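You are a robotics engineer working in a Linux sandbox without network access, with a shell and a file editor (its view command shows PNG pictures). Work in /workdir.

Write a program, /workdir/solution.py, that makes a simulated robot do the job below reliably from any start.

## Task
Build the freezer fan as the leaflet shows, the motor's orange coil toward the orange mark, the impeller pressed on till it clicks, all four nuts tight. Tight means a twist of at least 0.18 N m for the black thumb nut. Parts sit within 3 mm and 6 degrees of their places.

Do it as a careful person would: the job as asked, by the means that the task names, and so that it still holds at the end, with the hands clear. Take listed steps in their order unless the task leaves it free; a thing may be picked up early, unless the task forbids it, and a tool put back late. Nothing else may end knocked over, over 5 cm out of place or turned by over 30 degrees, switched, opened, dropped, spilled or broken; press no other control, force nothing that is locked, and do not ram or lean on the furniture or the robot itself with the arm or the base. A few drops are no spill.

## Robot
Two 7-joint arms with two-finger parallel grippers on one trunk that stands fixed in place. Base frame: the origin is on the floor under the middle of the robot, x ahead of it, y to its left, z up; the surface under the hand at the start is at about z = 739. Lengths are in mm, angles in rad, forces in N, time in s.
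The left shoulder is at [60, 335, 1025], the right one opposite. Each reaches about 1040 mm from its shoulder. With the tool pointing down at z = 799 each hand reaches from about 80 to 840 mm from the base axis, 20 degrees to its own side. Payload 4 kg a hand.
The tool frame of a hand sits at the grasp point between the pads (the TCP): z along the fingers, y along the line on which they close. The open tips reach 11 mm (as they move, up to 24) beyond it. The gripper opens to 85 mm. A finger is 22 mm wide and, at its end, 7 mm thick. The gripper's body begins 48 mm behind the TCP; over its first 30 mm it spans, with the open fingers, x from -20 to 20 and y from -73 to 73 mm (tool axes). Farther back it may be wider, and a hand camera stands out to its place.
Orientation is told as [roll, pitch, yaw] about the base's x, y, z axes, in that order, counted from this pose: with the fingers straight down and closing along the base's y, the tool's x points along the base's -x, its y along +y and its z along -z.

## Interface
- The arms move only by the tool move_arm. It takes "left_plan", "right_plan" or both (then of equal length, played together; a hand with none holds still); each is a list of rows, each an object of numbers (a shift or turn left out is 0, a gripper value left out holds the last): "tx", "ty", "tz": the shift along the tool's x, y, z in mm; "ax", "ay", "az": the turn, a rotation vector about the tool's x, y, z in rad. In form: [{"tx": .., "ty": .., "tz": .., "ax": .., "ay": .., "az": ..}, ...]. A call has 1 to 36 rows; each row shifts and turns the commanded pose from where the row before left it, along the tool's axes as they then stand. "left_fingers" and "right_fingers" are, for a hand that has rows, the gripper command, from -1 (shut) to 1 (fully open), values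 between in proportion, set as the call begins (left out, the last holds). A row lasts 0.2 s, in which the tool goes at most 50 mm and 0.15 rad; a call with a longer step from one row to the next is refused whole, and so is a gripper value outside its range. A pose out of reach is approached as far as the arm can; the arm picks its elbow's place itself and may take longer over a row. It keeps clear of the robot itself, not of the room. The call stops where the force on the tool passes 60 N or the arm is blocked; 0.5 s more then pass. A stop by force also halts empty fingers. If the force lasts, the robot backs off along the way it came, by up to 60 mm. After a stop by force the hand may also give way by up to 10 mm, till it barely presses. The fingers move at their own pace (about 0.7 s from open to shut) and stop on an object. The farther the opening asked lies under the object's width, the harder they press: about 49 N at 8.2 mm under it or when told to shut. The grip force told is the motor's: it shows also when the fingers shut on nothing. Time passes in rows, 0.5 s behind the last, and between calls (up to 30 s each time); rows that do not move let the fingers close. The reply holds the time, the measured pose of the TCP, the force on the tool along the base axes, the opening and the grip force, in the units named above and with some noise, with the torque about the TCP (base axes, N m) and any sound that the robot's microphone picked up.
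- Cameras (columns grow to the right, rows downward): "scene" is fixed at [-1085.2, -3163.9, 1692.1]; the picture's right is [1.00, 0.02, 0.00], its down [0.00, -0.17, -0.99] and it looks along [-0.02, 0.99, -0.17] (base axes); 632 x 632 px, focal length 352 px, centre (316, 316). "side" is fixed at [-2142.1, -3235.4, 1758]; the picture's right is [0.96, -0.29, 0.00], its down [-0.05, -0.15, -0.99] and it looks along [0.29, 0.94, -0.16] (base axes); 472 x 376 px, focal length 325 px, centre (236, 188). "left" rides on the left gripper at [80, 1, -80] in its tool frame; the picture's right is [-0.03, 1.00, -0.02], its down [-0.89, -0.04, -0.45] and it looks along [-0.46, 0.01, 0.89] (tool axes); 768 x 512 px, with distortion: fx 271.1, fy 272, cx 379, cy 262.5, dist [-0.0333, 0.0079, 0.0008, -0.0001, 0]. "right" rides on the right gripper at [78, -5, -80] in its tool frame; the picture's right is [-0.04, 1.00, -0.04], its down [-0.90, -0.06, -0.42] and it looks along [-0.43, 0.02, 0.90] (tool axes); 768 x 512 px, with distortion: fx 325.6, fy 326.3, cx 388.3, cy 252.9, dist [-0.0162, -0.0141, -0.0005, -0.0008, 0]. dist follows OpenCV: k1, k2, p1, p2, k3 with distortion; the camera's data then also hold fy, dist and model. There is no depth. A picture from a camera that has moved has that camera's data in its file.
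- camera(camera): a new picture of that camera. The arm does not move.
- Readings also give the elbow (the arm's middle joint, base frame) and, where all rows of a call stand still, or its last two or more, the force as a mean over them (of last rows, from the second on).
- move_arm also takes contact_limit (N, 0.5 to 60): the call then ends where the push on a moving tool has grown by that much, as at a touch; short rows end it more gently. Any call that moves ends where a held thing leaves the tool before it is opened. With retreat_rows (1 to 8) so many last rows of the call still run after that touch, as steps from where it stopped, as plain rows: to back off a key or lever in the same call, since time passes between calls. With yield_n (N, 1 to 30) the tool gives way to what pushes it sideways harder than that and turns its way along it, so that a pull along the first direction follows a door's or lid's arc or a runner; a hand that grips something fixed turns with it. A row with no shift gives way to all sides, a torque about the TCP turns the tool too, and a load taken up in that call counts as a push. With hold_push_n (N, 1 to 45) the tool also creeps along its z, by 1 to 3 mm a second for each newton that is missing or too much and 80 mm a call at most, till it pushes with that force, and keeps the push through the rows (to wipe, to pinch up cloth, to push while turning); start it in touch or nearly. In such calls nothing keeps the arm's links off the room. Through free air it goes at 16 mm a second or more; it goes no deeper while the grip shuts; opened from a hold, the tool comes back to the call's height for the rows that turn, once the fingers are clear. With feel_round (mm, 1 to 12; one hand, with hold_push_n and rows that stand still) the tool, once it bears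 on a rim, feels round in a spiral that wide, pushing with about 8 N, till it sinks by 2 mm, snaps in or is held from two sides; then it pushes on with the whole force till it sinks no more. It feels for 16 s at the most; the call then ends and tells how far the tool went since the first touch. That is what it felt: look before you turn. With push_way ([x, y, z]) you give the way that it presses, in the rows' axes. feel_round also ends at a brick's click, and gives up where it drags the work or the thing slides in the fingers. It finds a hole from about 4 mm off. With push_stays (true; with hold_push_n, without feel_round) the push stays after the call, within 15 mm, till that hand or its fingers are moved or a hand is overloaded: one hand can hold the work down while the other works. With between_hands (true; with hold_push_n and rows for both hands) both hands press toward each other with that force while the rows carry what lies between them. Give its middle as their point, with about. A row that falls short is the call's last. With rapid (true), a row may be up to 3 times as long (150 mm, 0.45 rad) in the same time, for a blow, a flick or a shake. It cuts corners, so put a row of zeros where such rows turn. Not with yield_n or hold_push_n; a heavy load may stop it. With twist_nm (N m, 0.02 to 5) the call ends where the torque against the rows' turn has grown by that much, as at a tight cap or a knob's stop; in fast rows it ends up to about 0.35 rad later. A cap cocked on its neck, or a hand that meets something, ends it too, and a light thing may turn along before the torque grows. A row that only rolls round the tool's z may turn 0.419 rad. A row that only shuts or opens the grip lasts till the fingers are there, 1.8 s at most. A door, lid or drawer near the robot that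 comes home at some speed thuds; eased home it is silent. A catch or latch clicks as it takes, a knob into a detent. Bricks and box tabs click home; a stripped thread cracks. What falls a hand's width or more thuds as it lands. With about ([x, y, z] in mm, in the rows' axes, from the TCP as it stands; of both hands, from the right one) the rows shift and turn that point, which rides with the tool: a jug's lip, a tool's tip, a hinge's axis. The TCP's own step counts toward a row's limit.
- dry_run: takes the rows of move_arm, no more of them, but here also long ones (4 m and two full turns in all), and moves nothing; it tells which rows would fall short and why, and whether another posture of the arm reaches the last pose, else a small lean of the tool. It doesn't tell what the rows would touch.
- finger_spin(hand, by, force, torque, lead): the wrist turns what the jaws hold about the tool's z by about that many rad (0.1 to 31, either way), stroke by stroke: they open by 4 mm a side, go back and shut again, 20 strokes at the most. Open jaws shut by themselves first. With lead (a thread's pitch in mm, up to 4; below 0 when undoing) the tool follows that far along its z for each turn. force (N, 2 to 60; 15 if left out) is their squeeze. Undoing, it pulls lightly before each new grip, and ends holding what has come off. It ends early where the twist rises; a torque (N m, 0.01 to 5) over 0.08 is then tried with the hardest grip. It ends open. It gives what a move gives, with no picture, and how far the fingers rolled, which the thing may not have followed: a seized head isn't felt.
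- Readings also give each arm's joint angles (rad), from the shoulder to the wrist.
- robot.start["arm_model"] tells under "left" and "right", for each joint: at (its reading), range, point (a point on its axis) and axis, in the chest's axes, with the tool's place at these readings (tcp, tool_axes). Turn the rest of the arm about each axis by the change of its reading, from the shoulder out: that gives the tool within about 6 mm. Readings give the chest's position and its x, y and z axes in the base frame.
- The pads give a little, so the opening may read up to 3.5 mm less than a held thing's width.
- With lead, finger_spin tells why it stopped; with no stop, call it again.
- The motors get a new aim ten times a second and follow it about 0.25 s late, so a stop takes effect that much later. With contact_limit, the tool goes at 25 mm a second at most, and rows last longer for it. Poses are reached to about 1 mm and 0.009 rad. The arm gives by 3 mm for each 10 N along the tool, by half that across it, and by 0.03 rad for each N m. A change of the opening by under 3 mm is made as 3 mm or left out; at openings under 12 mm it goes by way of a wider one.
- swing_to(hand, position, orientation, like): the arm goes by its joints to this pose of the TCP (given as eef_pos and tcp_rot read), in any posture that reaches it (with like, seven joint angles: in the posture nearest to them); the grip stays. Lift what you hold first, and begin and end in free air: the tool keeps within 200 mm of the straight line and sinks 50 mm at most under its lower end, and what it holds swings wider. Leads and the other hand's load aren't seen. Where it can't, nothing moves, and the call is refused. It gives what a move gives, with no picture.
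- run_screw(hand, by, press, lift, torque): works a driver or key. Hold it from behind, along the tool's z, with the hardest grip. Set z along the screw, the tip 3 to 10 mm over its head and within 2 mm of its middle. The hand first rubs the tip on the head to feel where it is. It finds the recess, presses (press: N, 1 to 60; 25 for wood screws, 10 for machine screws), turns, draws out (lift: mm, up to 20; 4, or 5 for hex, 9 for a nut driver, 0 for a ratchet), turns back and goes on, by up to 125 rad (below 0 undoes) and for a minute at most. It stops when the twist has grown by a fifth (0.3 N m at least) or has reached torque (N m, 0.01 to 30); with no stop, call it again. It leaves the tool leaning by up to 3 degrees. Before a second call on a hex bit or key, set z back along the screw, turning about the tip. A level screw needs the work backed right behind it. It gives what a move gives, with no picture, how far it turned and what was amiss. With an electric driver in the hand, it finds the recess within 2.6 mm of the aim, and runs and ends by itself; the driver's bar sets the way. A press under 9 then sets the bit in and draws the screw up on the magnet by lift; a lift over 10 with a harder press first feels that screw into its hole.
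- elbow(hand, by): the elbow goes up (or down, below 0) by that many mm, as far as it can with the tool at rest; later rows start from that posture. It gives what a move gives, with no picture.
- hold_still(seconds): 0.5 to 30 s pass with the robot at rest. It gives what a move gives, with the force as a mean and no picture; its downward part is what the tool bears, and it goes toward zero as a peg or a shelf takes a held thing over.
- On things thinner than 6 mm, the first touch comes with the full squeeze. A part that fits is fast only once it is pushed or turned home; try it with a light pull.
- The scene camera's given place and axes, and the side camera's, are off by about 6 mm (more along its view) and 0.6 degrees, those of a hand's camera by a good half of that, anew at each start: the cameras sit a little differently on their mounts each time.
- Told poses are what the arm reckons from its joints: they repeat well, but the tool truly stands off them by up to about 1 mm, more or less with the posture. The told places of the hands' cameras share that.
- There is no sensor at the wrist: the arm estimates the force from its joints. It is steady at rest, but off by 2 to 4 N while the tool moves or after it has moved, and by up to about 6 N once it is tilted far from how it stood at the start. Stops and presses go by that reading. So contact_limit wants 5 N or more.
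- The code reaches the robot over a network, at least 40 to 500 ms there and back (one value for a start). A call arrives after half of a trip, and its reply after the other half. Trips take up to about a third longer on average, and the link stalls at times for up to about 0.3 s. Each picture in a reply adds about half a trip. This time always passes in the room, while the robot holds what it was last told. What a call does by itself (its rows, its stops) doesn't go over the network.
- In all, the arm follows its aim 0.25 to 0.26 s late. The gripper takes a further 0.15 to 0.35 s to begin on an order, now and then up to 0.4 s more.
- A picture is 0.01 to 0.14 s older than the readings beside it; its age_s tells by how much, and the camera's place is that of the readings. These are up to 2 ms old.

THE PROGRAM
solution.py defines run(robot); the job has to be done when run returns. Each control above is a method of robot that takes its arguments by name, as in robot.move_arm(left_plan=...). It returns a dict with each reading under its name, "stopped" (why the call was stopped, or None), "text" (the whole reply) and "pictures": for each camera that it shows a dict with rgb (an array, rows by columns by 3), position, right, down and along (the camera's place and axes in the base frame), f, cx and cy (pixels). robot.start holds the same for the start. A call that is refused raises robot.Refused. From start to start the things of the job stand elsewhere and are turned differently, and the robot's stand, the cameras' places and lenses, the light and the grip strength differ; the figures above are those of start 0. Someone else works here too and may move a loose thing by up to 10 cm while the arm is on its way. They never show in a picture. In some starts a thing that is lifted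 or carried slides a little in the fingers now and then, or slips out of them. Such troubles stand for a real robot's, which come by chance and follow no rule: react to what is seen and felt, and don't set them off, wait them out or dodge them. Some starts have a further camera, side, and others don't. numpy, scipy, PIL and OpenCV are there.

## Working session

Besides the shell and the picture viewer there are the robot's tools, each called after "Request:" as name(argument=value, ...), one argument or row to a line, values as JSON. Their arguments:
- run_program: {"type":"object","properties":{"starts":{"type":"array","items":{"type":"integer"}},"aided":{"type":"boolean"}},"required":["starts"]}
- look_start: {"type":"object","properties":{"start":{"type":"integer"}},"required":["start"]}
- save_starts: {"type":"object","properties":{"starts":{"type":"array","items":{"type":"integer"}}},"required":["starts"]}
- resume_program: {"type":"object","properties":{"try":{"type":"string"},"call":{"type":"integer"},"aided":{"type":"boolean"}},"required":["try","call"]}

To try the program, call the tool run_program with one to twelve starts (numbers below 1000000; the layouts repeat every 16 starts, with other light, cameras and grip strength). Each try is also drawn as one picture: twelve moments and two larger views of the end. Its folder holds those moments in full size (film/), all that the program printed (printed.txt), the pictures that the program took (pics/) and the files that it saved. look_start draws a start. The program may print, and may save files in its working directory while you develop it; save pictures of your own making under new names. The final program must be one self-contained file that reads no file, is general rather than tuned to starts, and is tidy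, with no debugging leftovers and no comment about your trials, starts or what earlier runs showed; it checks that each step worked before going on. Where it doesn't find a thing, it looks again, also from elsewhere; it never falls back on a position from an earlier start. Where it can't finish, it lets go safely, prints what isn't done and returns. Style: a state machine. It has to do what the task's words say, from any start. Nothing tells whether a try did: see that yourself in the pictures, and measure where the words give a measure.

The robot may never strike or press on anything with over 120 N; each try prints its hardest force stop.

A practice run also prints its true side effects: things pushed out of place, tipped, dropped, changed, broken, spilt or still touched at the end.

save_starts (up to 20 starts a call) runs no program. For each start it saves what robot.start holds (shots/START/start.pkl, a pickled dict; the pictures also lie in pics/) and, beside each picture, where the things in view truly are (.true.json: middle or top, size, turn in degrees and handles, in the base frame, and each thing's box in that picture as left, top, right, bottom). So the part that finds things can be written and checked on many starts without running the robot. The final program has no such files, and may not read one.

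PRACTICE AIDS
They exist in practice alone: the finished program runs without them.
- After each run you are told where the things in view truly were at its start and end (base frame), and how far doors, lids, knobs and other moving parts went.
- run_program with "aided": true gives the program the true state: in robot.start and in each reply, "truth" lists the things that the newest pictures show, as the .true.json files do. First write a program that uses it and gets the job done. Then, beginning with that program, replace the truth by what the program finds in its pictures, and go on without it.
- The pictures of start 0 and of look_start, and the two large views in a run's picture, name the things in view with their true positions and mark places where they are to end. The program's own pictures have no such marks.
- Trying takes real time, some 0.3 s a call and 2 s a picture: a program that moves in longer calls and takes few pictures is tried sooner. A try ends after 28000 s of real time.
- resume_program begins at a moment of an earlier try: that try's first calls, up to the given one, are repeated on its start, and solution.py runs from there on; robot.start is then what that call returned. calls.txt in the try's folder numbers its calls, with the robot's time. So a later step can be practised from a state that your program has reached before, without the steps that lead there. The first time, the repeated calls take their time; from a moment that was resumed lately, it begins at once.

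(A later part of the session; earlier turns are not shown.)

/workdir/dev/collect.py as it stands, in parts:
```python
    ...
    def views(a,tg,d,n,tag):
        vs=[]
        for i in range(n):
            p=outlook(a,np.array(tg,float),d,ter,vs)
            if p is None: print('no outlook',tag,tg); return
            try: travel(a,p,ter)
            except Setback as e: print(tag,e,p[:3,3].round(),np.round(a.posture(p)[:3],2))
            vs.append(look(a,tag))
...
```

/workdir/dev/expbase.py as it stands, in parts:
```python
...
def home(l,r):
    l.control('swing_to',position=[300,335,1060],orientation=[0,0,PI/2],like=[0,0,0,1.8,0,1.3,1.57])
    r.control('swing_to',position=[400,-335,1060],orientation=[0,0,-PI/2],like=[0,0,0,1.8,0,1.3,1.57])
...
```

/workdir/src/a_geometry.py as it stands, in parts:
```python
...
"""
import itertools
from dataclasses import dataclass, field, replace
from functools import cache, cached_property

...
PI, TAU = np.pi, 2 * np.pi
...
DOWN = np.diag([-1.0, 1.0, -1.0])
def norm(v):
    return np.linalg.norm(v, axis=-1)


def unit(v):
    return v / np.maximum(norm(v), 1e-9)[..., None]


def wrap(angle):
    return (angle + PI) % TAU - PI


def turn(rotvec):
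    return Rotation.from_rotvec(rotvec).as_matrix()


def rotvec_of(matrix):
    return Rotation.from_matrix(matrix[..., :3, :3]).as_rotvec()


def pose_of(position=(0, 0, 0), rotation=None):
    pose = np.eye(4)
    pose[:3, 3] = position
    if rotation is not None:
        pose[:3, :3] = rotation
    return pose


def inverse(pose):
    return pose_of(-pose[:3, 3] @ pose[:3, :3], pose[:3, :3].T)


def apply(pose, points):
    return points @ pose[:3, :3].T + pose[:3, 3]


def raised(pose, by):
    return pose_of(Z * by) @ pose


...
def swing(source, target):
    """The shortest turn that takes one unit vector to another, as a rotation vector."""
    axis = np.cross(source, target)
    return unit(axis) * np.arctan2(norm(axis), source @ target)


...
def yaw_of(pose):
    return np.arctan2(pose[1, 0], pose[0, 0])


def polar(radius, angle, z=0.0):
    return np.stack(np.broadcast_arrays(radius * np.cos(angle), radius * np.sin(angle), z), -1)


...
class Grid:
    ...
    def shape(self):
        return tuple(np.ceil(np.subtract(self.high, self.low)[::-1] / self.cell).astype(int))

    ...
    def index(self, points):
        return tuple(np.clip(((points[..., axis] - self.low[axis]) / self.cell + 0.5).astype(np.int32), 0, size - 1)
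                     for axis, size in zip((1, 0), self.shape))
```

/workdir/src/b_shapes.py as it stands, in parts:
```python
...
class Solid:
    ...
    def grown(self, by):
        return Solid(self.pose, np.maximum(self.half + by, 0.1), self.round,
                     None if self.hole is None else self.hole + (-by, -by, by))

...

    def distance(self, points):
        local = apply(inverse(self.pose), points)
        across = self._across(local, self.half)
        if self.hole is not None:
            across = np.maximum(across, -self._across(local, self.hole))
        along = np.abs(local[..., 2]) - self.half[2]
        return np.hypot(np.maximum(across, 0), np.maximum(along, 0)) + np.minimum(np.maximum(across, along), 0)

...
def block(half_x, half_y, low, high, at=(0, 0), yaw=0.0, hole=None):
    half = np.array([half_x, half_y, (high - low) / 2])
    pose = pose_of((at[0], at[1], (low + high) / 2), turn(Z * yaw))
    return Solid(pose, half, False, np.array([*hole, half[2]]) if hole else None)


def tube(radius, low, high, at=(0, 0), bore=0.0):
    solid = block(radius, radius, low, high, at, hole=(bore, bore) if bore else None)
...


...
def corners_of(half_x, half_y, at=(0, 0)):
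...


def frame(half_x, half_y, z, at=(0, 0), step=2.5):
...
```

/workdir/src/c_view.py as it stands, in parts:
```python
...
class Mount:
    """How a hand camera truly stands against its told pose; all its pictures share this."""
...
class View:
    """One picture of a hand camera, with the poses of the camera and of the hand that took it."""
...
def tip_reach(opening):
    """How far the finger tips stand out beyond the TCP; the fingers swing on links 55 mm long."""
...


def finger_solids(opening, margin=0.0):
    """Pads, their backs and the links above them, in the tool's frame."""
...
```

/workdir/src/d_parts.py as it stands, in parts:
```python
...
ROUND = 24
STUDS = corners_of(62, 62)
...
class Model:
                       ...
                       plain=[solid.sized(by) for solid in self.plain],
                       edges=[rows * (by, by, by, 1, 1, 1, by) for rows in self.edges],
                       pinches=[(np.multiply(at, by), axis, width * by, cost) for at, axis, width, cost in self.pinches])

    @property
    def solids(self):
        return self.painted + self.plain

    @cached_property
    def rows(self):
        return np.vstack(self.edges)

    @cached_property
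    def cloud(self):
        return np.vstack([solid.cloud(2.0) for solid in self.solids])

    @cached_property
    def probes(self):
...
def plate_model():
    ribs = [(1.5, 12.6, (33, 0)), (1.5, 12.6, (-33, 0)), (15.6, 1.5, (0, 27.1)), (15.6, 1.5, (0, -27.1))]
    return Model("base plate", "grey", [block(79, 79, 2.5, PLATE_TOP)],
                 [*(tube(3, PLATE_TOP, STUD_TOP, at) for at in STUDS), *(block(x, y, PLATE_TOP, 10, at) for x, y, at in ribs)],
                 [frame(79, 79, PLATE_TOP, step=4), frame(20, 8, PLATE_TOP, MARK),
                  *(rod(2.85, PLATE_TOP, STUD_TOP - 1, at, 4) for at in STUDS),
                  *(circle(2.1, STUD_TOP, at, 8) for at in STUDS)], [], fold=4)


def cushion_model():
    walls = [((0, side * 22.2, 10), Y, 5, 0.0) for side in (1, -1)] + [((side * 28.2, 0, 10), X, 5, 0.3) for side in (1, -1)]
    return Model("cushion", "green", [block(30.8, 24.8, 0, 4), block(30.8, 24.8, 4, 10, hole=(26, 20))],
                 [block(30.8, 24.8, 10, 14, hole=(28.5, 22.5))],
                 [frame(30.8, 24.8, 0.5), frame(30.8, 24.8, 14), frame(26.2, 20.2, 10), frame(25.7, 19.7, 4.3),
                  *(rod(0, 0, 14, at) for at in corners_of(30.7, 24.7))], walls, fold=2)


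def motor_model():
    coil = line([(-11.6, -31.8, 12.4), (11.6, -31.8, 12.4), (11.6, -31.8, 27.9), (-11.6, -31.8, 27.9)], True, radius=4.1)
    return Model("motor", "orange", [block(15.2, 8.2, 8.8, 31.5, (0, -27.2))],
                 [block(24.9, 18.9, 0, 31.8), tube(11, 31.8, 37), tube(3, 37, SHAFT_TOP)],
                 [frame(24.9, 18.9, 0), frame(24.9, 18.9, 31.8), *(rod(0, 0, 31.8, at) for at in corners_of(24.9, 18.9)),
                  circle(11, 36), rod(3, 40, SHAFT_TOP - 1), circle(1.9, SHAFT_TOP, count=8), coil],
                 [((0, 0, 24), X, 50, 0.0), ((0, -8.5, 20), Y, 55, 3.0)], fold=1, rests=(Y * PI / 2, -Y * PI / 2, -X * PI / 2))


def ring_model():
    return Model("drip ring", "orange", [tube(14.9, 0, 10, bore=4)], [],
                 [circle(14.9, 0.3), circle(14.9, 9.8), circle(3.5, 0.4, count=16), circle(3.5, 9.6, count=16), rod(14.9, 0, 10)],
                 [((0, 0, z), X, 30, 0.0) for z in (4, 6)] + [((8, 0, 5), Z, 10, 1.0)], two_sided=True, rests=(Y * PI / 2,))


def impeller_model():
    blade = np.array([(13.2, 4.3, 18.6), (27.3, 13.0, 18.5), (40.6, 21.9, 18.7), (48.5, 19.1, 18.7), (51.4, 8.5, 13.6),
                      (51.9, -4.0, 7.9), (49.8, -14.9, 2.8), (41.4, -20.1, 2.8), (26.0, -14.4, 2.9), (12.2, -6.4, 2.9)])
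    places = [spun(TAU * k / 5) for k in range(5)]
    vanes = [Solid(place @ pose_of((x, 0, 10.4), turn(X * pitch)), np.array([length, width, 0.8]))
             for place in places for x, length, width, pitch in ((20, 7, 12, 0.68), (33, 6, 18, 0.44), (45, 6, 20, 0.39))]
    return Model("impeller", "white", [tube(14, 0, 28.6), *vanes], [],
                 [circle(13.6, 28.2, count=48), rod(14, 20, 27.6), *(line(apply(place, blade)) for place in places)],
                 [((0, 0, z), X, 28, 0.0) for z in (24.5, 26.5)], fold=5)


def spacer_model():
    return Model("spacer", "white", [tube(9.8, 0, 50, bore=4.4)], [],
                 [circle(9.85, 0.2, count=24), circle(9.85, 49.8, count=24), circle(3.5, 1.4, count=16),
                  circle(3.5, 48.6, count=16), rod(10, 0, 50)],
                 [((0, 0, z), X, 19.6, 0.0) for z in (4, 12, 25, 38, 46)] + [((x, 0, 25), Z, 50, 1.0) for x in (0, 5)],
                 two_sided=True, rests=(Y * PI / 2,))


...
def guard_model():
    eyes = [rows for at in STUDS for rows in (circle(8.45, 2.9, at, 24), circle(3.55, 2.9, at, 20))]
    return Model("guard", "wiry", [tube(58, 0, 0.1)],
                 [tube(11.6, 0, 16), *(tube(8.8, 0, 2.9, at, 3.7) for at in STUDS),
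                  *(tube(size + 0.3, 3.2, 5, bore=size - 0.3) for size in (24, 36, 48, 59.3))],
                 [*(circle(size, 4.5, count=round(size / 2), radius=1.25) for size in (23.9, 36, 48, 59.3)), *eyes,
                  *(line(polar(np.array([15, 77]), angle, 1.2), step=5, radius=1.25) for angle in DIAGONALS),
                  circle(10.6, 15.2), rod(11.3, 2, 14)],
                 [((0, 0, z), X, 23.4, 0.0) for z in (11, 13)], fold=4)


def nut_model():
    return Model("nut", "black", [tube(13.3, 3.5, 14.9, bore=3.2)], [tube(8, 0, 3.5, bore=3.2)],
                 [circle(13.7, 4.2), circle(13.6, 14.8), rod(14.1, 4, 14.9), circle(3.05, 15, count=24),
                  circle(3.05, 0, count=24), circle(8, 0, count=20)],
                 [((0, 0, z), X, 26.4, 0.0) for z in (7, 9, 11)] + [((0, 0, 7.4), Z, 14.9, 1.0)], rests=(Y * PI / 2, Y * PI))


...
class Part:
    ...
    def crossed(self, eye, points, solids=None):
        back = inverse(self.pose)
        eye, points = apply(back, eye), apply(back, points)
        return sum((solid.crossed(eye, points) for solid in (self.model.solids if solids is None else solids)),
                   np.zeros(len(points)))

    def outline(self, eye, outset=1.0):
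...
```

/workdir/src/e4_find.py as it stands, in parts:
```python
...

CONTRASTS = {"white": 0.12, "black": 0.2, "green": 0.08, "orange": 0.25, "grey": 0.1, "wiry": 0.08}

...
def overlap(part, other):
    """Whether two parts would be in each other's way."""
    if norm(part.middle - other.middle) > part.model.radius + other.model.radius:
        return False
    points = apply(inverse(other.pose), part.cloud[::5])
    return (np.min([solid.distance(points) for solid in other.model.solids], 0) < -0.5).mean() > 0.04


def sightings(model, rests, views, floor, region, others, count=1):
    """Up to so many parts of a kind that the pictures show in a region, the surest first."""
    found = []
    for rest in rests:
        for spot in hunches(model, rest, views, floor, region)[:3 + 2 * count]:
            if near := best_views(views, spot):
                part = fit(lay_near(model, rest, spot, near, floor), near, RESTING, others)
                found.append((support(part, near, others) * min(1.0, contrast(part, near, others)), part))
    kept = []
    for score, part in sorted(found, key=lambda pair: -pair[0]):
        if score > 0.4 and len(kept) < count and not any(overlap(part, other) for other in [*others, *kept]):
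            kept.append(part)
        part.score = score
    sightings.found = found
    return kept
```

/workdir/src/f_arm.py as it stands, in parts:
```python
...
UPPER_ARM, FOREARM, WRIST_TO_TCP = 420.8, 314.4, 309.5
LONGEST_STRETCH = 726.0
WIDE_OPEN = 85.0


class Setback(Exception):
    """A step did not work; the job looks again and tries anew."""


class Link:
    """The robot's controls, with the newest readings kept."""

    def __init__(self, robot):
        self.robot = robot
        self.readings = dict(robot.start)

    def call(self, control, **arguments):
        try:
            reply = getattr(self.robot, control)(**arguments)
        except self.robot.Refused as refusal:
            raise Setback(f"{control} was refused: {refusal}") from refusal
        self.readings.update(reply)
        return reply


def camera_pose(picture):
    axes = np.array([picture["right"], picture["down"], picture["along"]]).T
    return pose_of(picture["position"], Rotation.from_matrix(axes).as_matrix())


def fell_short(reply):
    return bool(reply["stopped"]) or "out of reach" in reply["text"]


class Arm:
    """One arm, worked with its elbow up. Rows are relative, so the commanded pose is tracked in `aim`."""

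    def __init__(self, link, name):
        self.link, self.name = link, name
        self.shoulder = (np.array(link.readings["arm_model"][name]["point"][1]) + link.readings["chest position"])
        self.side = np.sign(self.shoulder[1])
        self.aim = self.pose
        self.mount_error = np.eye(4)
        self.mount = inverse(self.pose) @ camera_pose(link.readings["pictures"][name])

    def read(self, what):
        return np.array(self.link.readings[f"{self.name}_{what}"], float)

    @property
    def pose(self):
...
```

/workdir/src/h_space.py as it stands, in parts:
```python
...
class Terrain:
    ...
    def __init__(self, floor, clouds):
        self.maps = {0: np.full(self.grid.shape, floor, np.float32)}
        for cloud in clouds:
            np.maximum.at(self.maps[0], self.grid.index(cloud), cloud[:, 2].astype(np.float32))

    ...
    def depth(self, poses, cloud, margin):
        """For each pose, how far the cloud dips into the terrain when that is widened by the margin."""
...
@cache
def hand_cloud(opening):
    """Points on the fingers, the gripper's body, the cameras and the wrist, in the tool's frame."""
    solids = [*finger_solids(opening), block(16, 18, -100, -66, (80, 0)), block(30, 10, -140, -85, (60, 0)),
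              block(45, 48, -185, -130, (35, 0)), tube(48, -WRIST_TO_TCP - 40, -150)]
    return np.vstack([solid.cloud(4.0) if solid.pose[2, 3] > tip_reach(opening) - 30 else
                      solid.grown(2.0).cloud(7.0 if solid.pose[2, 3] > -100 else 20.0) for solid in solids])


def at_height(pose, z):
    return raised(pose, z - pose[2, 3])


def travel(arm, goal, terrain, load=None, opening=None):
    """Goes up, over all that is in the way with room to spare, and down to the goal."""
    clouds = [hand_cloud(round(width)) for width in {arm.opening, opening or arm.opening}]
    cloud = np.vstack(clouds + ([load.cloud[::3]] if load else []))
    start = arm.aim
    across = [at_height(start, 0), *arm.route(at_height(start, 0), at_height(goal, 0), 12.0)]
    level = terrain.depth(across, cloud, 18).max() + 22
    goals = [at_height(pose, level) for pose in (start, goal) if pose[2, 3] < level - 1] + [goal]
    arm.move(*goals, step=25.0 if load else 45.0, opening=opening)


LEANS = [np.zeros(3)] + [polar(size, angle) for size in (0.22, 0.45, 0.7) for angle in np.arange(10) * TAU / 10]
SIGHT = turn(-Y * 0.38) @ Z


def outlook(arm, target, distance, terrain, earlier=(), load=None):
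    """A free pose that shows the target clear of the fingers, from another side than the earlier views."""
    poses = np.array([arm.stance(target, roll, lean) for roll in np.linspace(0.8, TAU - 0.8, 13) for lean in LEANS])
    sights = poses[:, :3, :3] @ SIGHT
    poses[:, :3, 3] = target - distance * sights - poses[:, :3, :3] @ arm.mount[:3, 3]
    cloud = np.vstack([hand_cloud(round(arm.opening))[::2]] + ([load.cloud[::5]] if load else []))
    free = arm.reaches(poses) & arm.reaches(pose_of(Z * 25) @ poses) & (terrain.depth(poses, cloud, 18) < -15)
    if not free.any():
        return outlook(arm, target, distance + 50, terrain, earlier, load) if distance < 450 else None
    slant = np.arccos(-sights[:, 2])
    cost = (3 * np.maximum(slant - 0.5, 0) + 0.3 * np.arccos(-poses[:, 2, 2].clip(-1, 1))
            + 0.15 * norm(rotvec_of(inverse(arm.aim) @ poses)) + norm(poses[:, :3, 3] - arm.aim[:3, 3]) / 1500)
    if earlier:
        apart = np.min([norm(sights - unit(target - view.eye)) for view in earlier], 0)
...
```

```bash
cd /workdir && python - <<'E'
p='src/f_arm.py'; s=open(p).read()
a=s.index("class Link:")
s=s[:a]+'''class Link:
    """The robot's controls, with the newest readings and all sounds kept."""

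    def __init__(self, robot):
        self.robot = robot
        self.readings = dict(robot.start)
        self.sounds = ""

    def call(self, control, **arguments):
        try:
            reply = getattr(self.robot, control)(**arguments)
        except self.robot.Refused as refusal:
            raise Setback(f"{control} was refused: {refusal}") from refusal
        self.readings.update(reply)
        self.sounds += " ".join(row for row in reply["text"].splitlines() if row.startswith("heard"))
        return reply


def camera_pose(picture):
    axes = np.array([picture["right"], picture["down"], picture["along"]]).T
    return pose_of(picture["position"], Rotation.from_matrix(axes).as_matrix())


def fell_short(reply):
    return bool(reply["stopped"]) or "out of reach" in reply["text"]


class Arm:
    """One arm, worked with its elbow up. Rows are relative, so the commanded pose is tracked in `aim`."""

    def __init__(self, link, name):
        self.link, self.name = link, name
        self.shoulder = np.add(link.readings["arm_model"][name]["point"][1], link.readings["chest position"])
        self.side = np.sign(self.shoulder[1])
        self.aim = self.pose
        self.mount = Mount()
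        self.camera = inverse(self.pose) @ camera_pose(link.readings["pictures"][name])
        self.home = self.stance(np.array([290, self.side * 315, 1060]), PI)
        self.room = (-np.inf, np.inf)  # short of this x, the arm keeps within this y

    def read(self, what):
        return np.array(self.link.readings[f"{self.name}_{what}"], float)

    @property
    def pose(self):
        return pose_of(self.read("eef_pos"), Rotation.from_euler("xyz", self.read("tcp_rot")).as_matrix() @ DOWN)

    @property
    def opening(self):
        return float(self.read("width"))

    def grips(self, width):
        return max(width - SQUEEZE + 0.5, 1.5) < self.opening < width + 3 and self.read("grasp_force") > 2

    def bearing(self, points):
        return np.arctan2(points[..., 1] - self.shoulder[1], points[..., 0] - self.shoulder[0])

    def stance(self, position, roll, lean=(0, 0, 0)):
        """A tool pose from its lean and its roll; at roll 0, the wrist's stop, the camera is on the shoulder's side."""
        leaning = turn(lean)
        wrist = position + leaning[:, 2] * WRIST_TO_TCP
        return pose_of(position, leaning @ turn(Z * (self.bearing(wrist) + roll)) @ DOWN)

    def roll_and_lean(self, pose):
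        lean = swing(-Z, pose[:3, 2])
        roll = yaw_of(turn(lean).T @ pose[:3, :3] @ DOWN) - self.bearing(wrist_of(pose))
        about = PI + self.posture(pose).twist
        return about + wrap(roll - about), lean

    def posture(self, poses, outward=0.0):
        """How the arm stands at each pose; the elbow swivels a little against the wrist's twist and lean."""
        fingers, camera_side = poses[..., :3, 2], poses[..., :3, 0]
        out = wrist_of(poses) - self.shoulder
        stretch, leftward = norm(out), unit(np.cross(Z, out))
        along = (UPPER_ARM ** 2 - FOREARM ** 2 + stretch[..., None] ** 2) / (2 * stretch[..., None])
        arch, upward = np.sqrt(np.maximum(UPPER_ARM ** 2 - along ** 2, 0)), np.cross(unit(out), leftward)
        forearm = unit(out - along * unit(out) - arch * upward)
        sideways = np.arctan2(dot(fingers, leftward), dot(fingers, np.cross(leftward, forearm)))
        twist = np.arctan2(dot(np.cross(camera_side, forearm), fingers), dot(forearm, camera_side))
        swivel = (self.side * (outward - 0.15) - 0.15 * twist - 0.5 * dot(fingers, leftward))[..., None]
        elbow = self.shoulder + along * unit(out) + arch * (np.cos(swivel) * upward + np.sin(swivel) * leftward)
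        return Posture(stretch, np.arccos(dot(forearm, fingers).clip(-1, 1)), sideways, twist, elbow)

    def reaches(self, poses, lift=0.0):
        """Whether each pose, also when lifted, keeps the joints off their stops and the arm in its room."""
        stretch, bend, sideways, twist, elbow = self.posture(poses, outward=0.25)
        wrist = wrist_of(poses)
        tests = [stretch > 300, stretch < LONGEST_STRETCH, bend > 0.3, bend < 1.92, np.abs(sideways) < 1.7,
                 np.abs(twist) < 2.75, wrist[..., 0] > 200, norm(wrist[..., :2] - self.home[:2, 3] * (1, -1)) > 220]
        tests += [(point[..., 0] - 60 > self.room[0]) | (point[..., 1] + 60 < self.room[1])
                  for point in (elbow, wrist, (poses @ self.camera)[..., :3, 3])]
        return np.all(tests, 0) & (self.reaches(raised(poses, lift)) if lift else True)

    def route(self, start, goal, step):
        """Poses on the straight way, rolling the way round that does not pass the wrist's stop."""
        (roll, lean), (last_roll, last_lean) = self.roll_and_lean(start), self.roll_and_lean(goal)
        count = max(1, int(np.ceil(norm(goal[:3, 3] - start[:3, 3]) / step)))
        while True:
            poses = [self.stance(start[:3, 3] + share * (goal[:3, 3] - start[:3, 3]), roll + share * (last_roll - roll),
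                                 lean + share * (last_lean - lean)) for share in np.linspace(0, 1, count + 1)]
            if all(norm(rotvec_of(inverse(a) @ b)) < min(0.14, 0.03 * step) for a, b in itertools.pairwise(poses)):
                return poses[1:]
            count += 1 + count // 8

    def play(self, poses, opening=None, **options):
        """Runs through the poses, one row each, and gives the last reply; it ends at the first stop."""
        if opening is not None:
            options[f"{self.name}_fingers"] = float(np.clip(2 * opening / WIDE_OPEN - 1, -1, 1))
        for first in range(0, len(poses), 36):
            rows, batch = [], poses[first:first + 36]
            for before, after in itertools.pairwise([self.aim, *batch]):
                change = inverse(before) @ after
                numbers = np.round([*change[:3, 3], *rotvec_of(change)], 6).tolist()
                rows.append(dict(zip(("tx", "ty", "tz", "ax", "ay", "az"), numbers)))
            reply = self.link.call("move_arm", **{f"{self.name}_plan": rows}, **options)
            if fell_short(reply) or "hold_push_n" in options:
                self.aim = self.pose
                break
            self.aim = batch[-1]
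        return reply

    def move(self, *goals, step=40.0, opening=None):
        """Goes through free air by way of the goals."""
        poses = [self.aim]
        for goal in goals:
            poses += self.route(poses[-1], goal, step)
        reply = self.play([*poses[1:], goals[-1]], opening)
        if fell_short(reply):
            raise Setback(f"the {self.name} arm stopped on its way: {reply['stopped'] or 'out of reach'}")
        off = inverse(self.aim) @ self.pose
        self.aim = self.aim @ pose_of(0.5 * off[:3, 3], turn(0.5 * rotvec_of(off)))

    def feel(self, goal, limit=7.0, gently=12.0):
        """Goes straight to the goal, its last stretch slowly, or till it touches; gives the way that is left."""
        way = goal[:3, 3] - self.aim[:3, 3]
        poses = self.route(self.aim, pose_of(-gently * unit(way)) @ goal, 5.0) if norm(way) > gently + 5 else []
        reply = self.play(poses + self.route([self.aim, *poses][-1], goal, 2.0), contact_limit=limit)
        if "left the tool" in reply["text"]:
            raise Setback("the part left the fingers")
        return float((goal[:3, 3] - self.pose[:3, 3]) @ unit(way))

    def press(self, force, **options):
        """Pushes straight down, however the hand leans."""
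        self.play([self.aim] * 5, hold_push_n=force, push_way=(-self.aim[2, :3]).round(4).tolist(), **options)

    def fingers(self, opening):
        self.play([self.aim] * 5, opening)

    def control(self, name, **arguments):
        reply = self.link.call(name, hand=self.name, **arguments)
        self.aim = self.pose
        return reply

    def swing_to(self, pose, like):
        orientation = Rotation.from_matrix(pose[:3, :3] @ DOWN).as_euler("xyz")
        self.control("swing_to", position=pose[:3, 3].tolist(), orientation=orientation.tolist(), like=list(map(float, like)))

    def look(self):
        picture = self.link.call("camera", camera=self.name)["pictures"][self.name]
        return View(picture, self.mount, camera_pose(picture), self.pose, self.opening)


'''
s=s.replace('''WIDE_OPEN = 85.0
''','''WIDE_OPEN = 85.0
SQUEEZE, SLACK = 9.0, 10.0  # the opening lies so far under a part's width to grip it, and over it to pass it

Posture = namedtuple("Posture", "stretch bend sideways twist elbow")


def wrist_of(poses):
    return poses[..., :3, 3] - WRIST_TO_TCP * poses[..., :3, 2]
''')
open(p,'w').write(s)

p='src/a_geometry.py'; s=open(p).read()
s=s.replace("import itertools\n","import itertools\nfrom collections import namedtuple\n")
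s=s.replace("def unit(v):","def dot(a, b):\n    return (a * b).sum(-1)\n\n\ndef unit(v):")
open(p,'w').write(s)

p='src/h_space.py'; s=open(p).read()
s=s.replace('''        self.maps = {0: np.full(self.grid.shape, floor, np.float32)}''','''        self.maps = {0: np.float32(floor)[MAP.index(self.grid.points(0))]}''')
a=s.index("@cache\ndef hand_cloud"); 
s=s[:a]+'''@cache
def hand_cloud(opening):
    """Points on the fingers, the gripper's body, the cameras and the wrist, in the tool's frame."""
    body = [block(16, 18, -100, -66, (80, 0)), block(30, 10, -140, -85, (60, 0)), block(45, 48, -185, -130, (35, 0)),
            tube(48, -WRIST_TO_TCP - 40, -150)]
    solids = finger_solids(opening) + [solid.grown(4.0) for solid in body]
    return np.vstack([solid.cloud(4.0) if solid.pose[2, 3] > tip_reach(opening) - 30 else
                      solid.grown(2.0).cloud(7.0 if solid.pose[2, 3] > -100 else 20.0) for solid in solids])


def at_height(pose, z):
    return raised(pose, z - pose[2, 3])


def overpass(arm, start, goal, terrain, cloud, step):
    """Poses that go up, over all that is in the way with room to spare, and down to the goal."""
    poses = np.array([start, *arm.route(start, goal, step)])
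    needed = poses[:, 2, 3] + terrain.depth(poses, cloud, 18) + 14
    gone = norm(poses[:, :2, 3] - start[:2, 3]) + 4.0 * np.arange(len(poses))
    needed = (needed - 0.4 * np.maximum(np.abs(gone - gone[:, None]) - 1.5 * step, 0)).max(1)
    needed = np.minimum(np.maximum.accumulate(needed), np.maximum.accumulate(needed[::-1])[::-1])
    poses[:, 2, 3] = np.maximum(poses[:, 2, 3], needed)
    rise, sink = [[poses[end]] * 2 * int(poses[end, 2, 3] > pose[2, 3] + 1) for end, pose in ((0, start), (-1, goal))]
    return [*rise, *poses[1:], *sink[1:], goal]


def travel(arm, goal, terrain, load=None, opening=None):
    """Takes the hand, and the load given in its frame, over the terrain; the fingers move once it is clear."""
    clouds = [hand_cloud(round(width)) for width in {arm.opening, arm.opening if opening is None else opening}]
    step = 25.0 if load else 45.0
    poses = overpass(arm, arm.aim, goal, terrain, np.vstack(clouds + ([load.cloud[::3]] if load else [])), 0.85 * step)
    if opening is not None and norm(poses[0][:2, 3] - arm.aim[:2, 3]) < 0.1 and abs(opening - arm.opening) > 3:
        arm.move(poses[0], step=step)
    arm.move(*poses, step=step, opening=opening)


LEANS = [np.zeros(3)] + [polar(size, angle) for size in (0.22, 0.45, 0.7) for angle in np.arange(10) * TAU / 10]
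SIGHT = turn(-Y * 0.38) @ Z


def stances(arm, position):
    return np.array([arm.stance(position, roll, lean) for roll in np.linspace(0.8, TAU - 0.8, 13) for lean in LEANS])


def lean_of(poses):
    return np.arccos(-poses[..., 2, 2].clip(-1, 1))


def outlook(arm, target, distance, terrain, earlier=()):
    """A free pose that shows the target clear of the open fingers, from another side than the earlier views."""
    ranges = distance + np.array([0, 30, 70, 120, 200])
    poses = np.repeat(stances(arm, target), len(ranges), 0)
    ranges, sights = np.resize(ranges, len(poses)), poses[:, :3, :3] @ SIGHT
    poses[:, :3, 3] = target - ranges[:, None] * sights - poses[:, :3, :3] @ arm.camera[:3, 3]
    free = arm.reaches(poses, 30)
    free[free] = terrain.depth(poses[free], hand_cloud(WIDE_OPEN)[::3], 18) < -15
    if not free.any():
        return None
    cost = (3 * np.maximum(np.arccos(-sights[:, 2]) - 0.5, 0) + 0.3 * lean_of(poses) + ranges / 90
            + 0.15 * norm(rotvec_of(inverse(arm.aim) @ poses)) + norm(poses[:, :3, 3] - arm.aim[:3, 3]) / 1500)
    if earlier:
        cost -= 2.5 * np.minimum(np.min([norm(sights - unit(target - view.eye)) for view in earlier], 0), 0.75)
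    return poses[np.where(free, cost, np.inf).argmin()]


HAND_BALLS = np.array([(0, 0, 5, 30), (0, 0, -30, 55), (0, 0, -70, 76), (0, 0, -120, 55), (0, 0, -170, 62), (0, 0, -235, 60),
                       (0, 0, -310, 65), (80, 0, -85, 32), (55, 0, -150, 55)])


def balls(arm, poses):
    """For each pose, balls that cover the hand and the forearm: their middles and radii."""
    wrist, shares = wrist_of(poses)[:, None], np.linspace(0.2, 1, 5)[:, None]
    hand = HAND_BALLS[:, :3] @ poses[:, :3, :3].transpose(0, 2, 1) + poses[:, None, :3, 3]
    middles = np.hstack([hand, wrist + shares * (arm.posture(poses).elbow[:, None] - wrist)])
    return middles, np.broadcast_to(np.r_[HAND_BALLS[:, 3], 55 + 50 * shares[:, 0]], middles.shape[:2])


def clearances(arm, poses, other_arm, other_poses):
    """For each pose of one arm, the gap to the other arm in the nearest of its poses."""
    middles, radii = balls(other_arm, other_poses)
    return np.array([(norm(own[:, None, None] - middles) - size[:, None, None] - radii).min()
                     for own, size in zip(*balls(arm, poses))])


'''
open(p,'w').write(s)

p='src/d_parts.py'; s=open(p).read()
s=s.replace("for at in STUDS)], [], fold=4)","for at in STUDS)],\n                 [((*STUDS[0], 75), polar(1.0, k * PI / 4), 5.8, 0.0) for k in range(4)], fold=4)")
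s=s.replace("for at in corners_of(30.7, 24.7))], walls, fold=2)","for at in corners_of(30.7, 24.7))],\n                 walls + [((x, 0, 5), Y, 49.6, 4.0) for x in (0, 14)], fold=2, rests=(Y * PI, Y * PI / 2))")
s=s.replace("[((0, 0, 24), X, 50, 0.0)","[((0, 0, 23), X, 50, 0.0)")
s=s.replace("[((0, 0, z), X, 30, 0.0) for z in (4, 6)]","[((0, 0, z), X, 30, 0.0) for z in (5, 6.5)]")
s=s.replace("for z in (24.5, 26.5)], fold=5)","for z in (25, 26)], fold=5)")
s=s.replace("for z in (4, 12, 25, 38, 46)] + [((x, 0, 25), Z, 50, 1.0) for x in (0, 5)]","for z in (25, 36, 44)] + [((3, 0, 25), Z, 50, 1.0)]")
s=s.replace("[((0, 0, z), X, 23.4, 0.0) for z in (11, 13)]","[((0, 0, 11.3), polar(1.0, k * PI / 6), 23.4, 0.0) for k in range(3)]")
s=s.replace("[((0, 0, z), X, 26.4, 0.0) for z in (7, 9, 11)] + [","[((0, 0, 9.2), X, 26.4, 0.0), ")
s=s.replace('''        back = inverse(self.pose)
        eye, points = apply(back, eye), apply(back, points)
        return sum((solid.crossed(eye, points) for solid in (self.model.solids if solids is None else solids)),
                   np.zeros(len(points)))
''','''        """How much of it lies on the way from the eye to each point."""
        back, total = inverse(self.pose), np.zeros(len(points))
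        eye, points = apply(back, eye), apply(back, points)
        near = norm(np.cross(unit(points - eye), self.model.middle - eye)) < self.model.radius
        if near.any():
            total[near] = sum(solid.crossed(eye, points[near]) for solid in (self.model.solids if solids is None else solids))
        return total
''')
open(p,'w').write(s)

p='src/e4_find.py'; s=open(p).read()
s=s.replace('"white": 0.12, "black": 0.2, "green": 0.08, "orange": 0.25, "grey": 0.1, "wiry": 0.08','"white": 0.2, "black": 0.22, "green": 0.12, "orange": 0.4, "grey": 0.15, "wiry": 0.12')
s=s.replace('''        part.score = score
    sightings.found = found
''','').replace("if score > 0.4 and","if score > 0.33 and")
open(p,'w').write(s)
E
cat > src/i_grasp.py <<'E'
# ------------------------------------------------------------------------------------------ grasps

INSETS = {8.0: 0.0, 4.5: 0.15, 3.0: 0.6, 1.7: 1.5}  # how far a pinch lies in from the pads' tips, and its cost
SHIFTS = {0.0: 0.0, 4.0: 0.25, -4.0: 0.25, 7.5: 0.8, -7.5: 0.8}  # how far it lies off the pads' middle
STEEPEST_LEAN = 1.12
CARRY_COST = 3.0

Holds = namedtuple("Holds", "tools widths costs")


@cache
def holds_of(model):
    """All ways to hold a part: the tool's poses in the part's frame, the widths there and the costs."""
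    found = []
    for (middle, axis, width, reluctance), side in itertools.product(model.pinches, (1, -1)):
        hand = np.vstack([hand_cloud(round(width + gap)) for gap in (3, SLACK)])
        hand = hand[hand[:, 2] > -75]
        ahead = X if abs(axis[2]) > 0.9 else -Z
        for angle, inset in itertools.product(np.arange(ROUND) * TAU / ROUND, INSETS):
            fingers = turn(axis * angle) @ ahead
            pinch = pose_of(middle, np.c_[np.cross(side * axis, fingers), side * axis, fingers])
            tools = [pinch @ pose_of((shift, 0, inset - tip_reach(width))) for shift in SHIFTS]
            near = hand[model.distance(apply(tools[0], hand)) < 8]
            found += [(tool, width, reluctance + INSETS[inset] + cost) for tool, cost in zip(tools, SHIFTS.values())
                      if (model.distance(apply(tool, near)) > 0).all()]
    return Holds(*map(np.array, zip(*found)))


@cache
def gripping_cloud(width):
    """The room that the hand takes while it closes on a thing; the corners of the finger tips come first."""
    tips = np.c_[corners_of(11, width / 2 + 4), np.full(4, tip_reach(width))]
    closed = hand_cloud(width)
    return np.vstack([tips, closed[closed[:, 2] > 10], hand_cloud(width + SLACK)])


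class Site:
    """A pose of a part, and for each arm and hold the ways to have the hand there."""

    def __init__(self, part, terrain, arms, lift=90.0, lean_cost=1.0, turns=None):
        self.part, self.terrain, self.holds, self.checked = part, terrain, holds_of(part.model), set()
        self.bases = part.pose @ (part.model.turns if turns is None else turns)
        upward = np.einsum("ti,hij->htj", self.bases[:, 2, :3], self.holds.tools[:, :3, :3])
        hold, base = np.nonzero((upward[..., 2] < -np.cos(STEEPEST_LEAN)) & (np.abs(upward[..., 1]) < 0.22))
        tools = self.bases[base] @ self.holds.tools[hold]
        cost = lean_cost * lean_of(tools) + 4 * np.abs(tools[:, 2, 1])
        for width in np.unique(self.holds.widths):
            alike = self.holds.widths[hold] == width
            cost[alike] += np.where(terrain.depth(tools[alike], gripping_cloud(round(width))[:4], 0) > -1, np.inf, 0)
        hold, base, tools, cost = (values[np.isfinite(cost)] for values in (hold, base, tools, cost))
        self.costs = {}
        for arm in arms:
            posture = arm.posture(tools)
            strain = 0.03 * posture.twist ** 2 + np.abs(posture.stretch - 520) / 1000 + 2 * np.maximum(0.6 - posture.bend, 0)
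            self.costs[arm] = np.full(upward.shape[:2], np.inf, np.float32)
            self.costs[arm][hold, base] = np.where(arm.reaches(tools, lift), cost + strain, np.inf)
        self.least = {arm: costs.min(1) for arm, costs in self.costs.items()}

    def check(self, hold):
        """Adds to a hold's costs what the whole hand meets in the terrain; this is slow, so it waits till needed."""
        if hold not in self.checked:
            self.checked.add(hold)
            open_ways = np.isfinite([costs[hold] for costs in self.costs.values()]).any(0)
            tools, cloud = self.bases[open_ways] @ self.holds.tools[hold], gripping_cloud(round(self.holds.widths[hold]))
            extra = sum(np.where(self.terrain.depth(tools, cloud, margin) > -1, cost, 0)
                        for margin, cost in ((1.5, np.inf), (4.5, 0.8), (12, 0.25)))
            for arm, costs in self.costs.items():
                costs[hold, open_ways] += extra
                self.least[arm][hold] = costs[hold].min()

    def base(self, arm, hold):
        """The one of the part's like poses in which the arm has that hold most easily."""
        return self.bases[self.costs[arm][hold].argmin()]


@dataclass
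class Carry:
    """One move of a part in one grip; `load` is the part in the tool's frame."""
    arm: Arm
    load: Part
    width: float
    origin: np.ndarray
    target: np.ndarray
    cost: float
    to_seat: bool = False

    def tool_at(self, pose):
        return pose @ inverse(self.load.pose)

    @property
    def held(self):
        return Part(self.load.model, self.arm.pose @ self.load.pose)


def best_carry(source, target, bias):
    """The cheapest carry between two sites, or None; `bias` gives further costs of each arm's holds."""
    holds, arms = source.holds, list(bias)
    while True:
        totals = np.array([holds.costs + bias[arm] + source.least[arm] + target.least[arm] for arm in arms])
        side, hold = np.unravel_index(totals.argmin(), totals.shape)
        if np.isinf(totals.min()):
            return None
        if hold in source.checked and hold in target.checked:
            arm, load = arms[side], Part(source.part.model, inverse(holds.tools[hold]))
            return Carry(arm, load, holds.widths[hold], source.base(arm, hold), target.base(arm, hold), totals.min())
        source.check(hold)
        target.check(hold)


def first_carry(source, stopovers, seats, bias):
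    """The first carry of the cheapest chain from the source to a seat, or None."""
    sites, carries = [source, *stopovers, *seats], {}
    first_seat = len(sites) - len(seats)
    costs = np.full((len(sites), len(sites)), np.inf)
    for a, b in itertools.product(range(first_seat), range(1, len(sites))):
        costs[a, b] = CARRY_COST + min((source.holds.costs + sites[a].least[arm] + sites[b].least[arm]).min() for arm in bias)
    while True:
        totals, before = dijkstra(costs, indices=0, return_predecessors=True)
        chain = [first_seat + int(totals[first_seat:].argmin())]
        if np.isinf(totals[chain[0]]):
            return None
        while chain[0]:
            chain.insert(0, int(before[chain[0]]))
        unchecked = [leg for leg in itertools.pairwise(chain) if leg not in carries]
        if not unchecked:
            return replace(carries[0, chain[1]], to_seat=len(chain) == 2)
        for a, b in unchecked:
            carries[a, b] = best_carry(sites[a], sites[b], bias)
            costs[a, b] = CARRY_COST + carries[a, b].cost if carries[a, b] else np.inf


E
python - <<'E'
p='/workdir/src/d_parts.py'; s=open(p).read()
s=s.replace('''    @cached_property
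    def rows(self):''','''    def distance(self, points):
        return np.min([solid.distance(points) for solid in self.solids], 0)

    @cached_property
    def rows(self):''')
open(p,'w').write(s)
p='/workdir/src/e4_find.py'; s=open(p).read()
s=s.replace('''    points = apply(inverse(other.pose), part.cloud[::5])
    return (np.min([solid.distance(points) for solid in other.model.solids], 0) < -0.5).mean() > 0.04''','''    return (other.model.distance(apply(inverse(other.pose), part.cloud[::5])) < 0.1).mean() > 0.12 or \\
        (part.model.distance(apply(inverse(part.pose), other.cloud[::5])) < -2.5).sum() > 3''')
open(p,'w').write(s)
E
```

```text
(no output)
```

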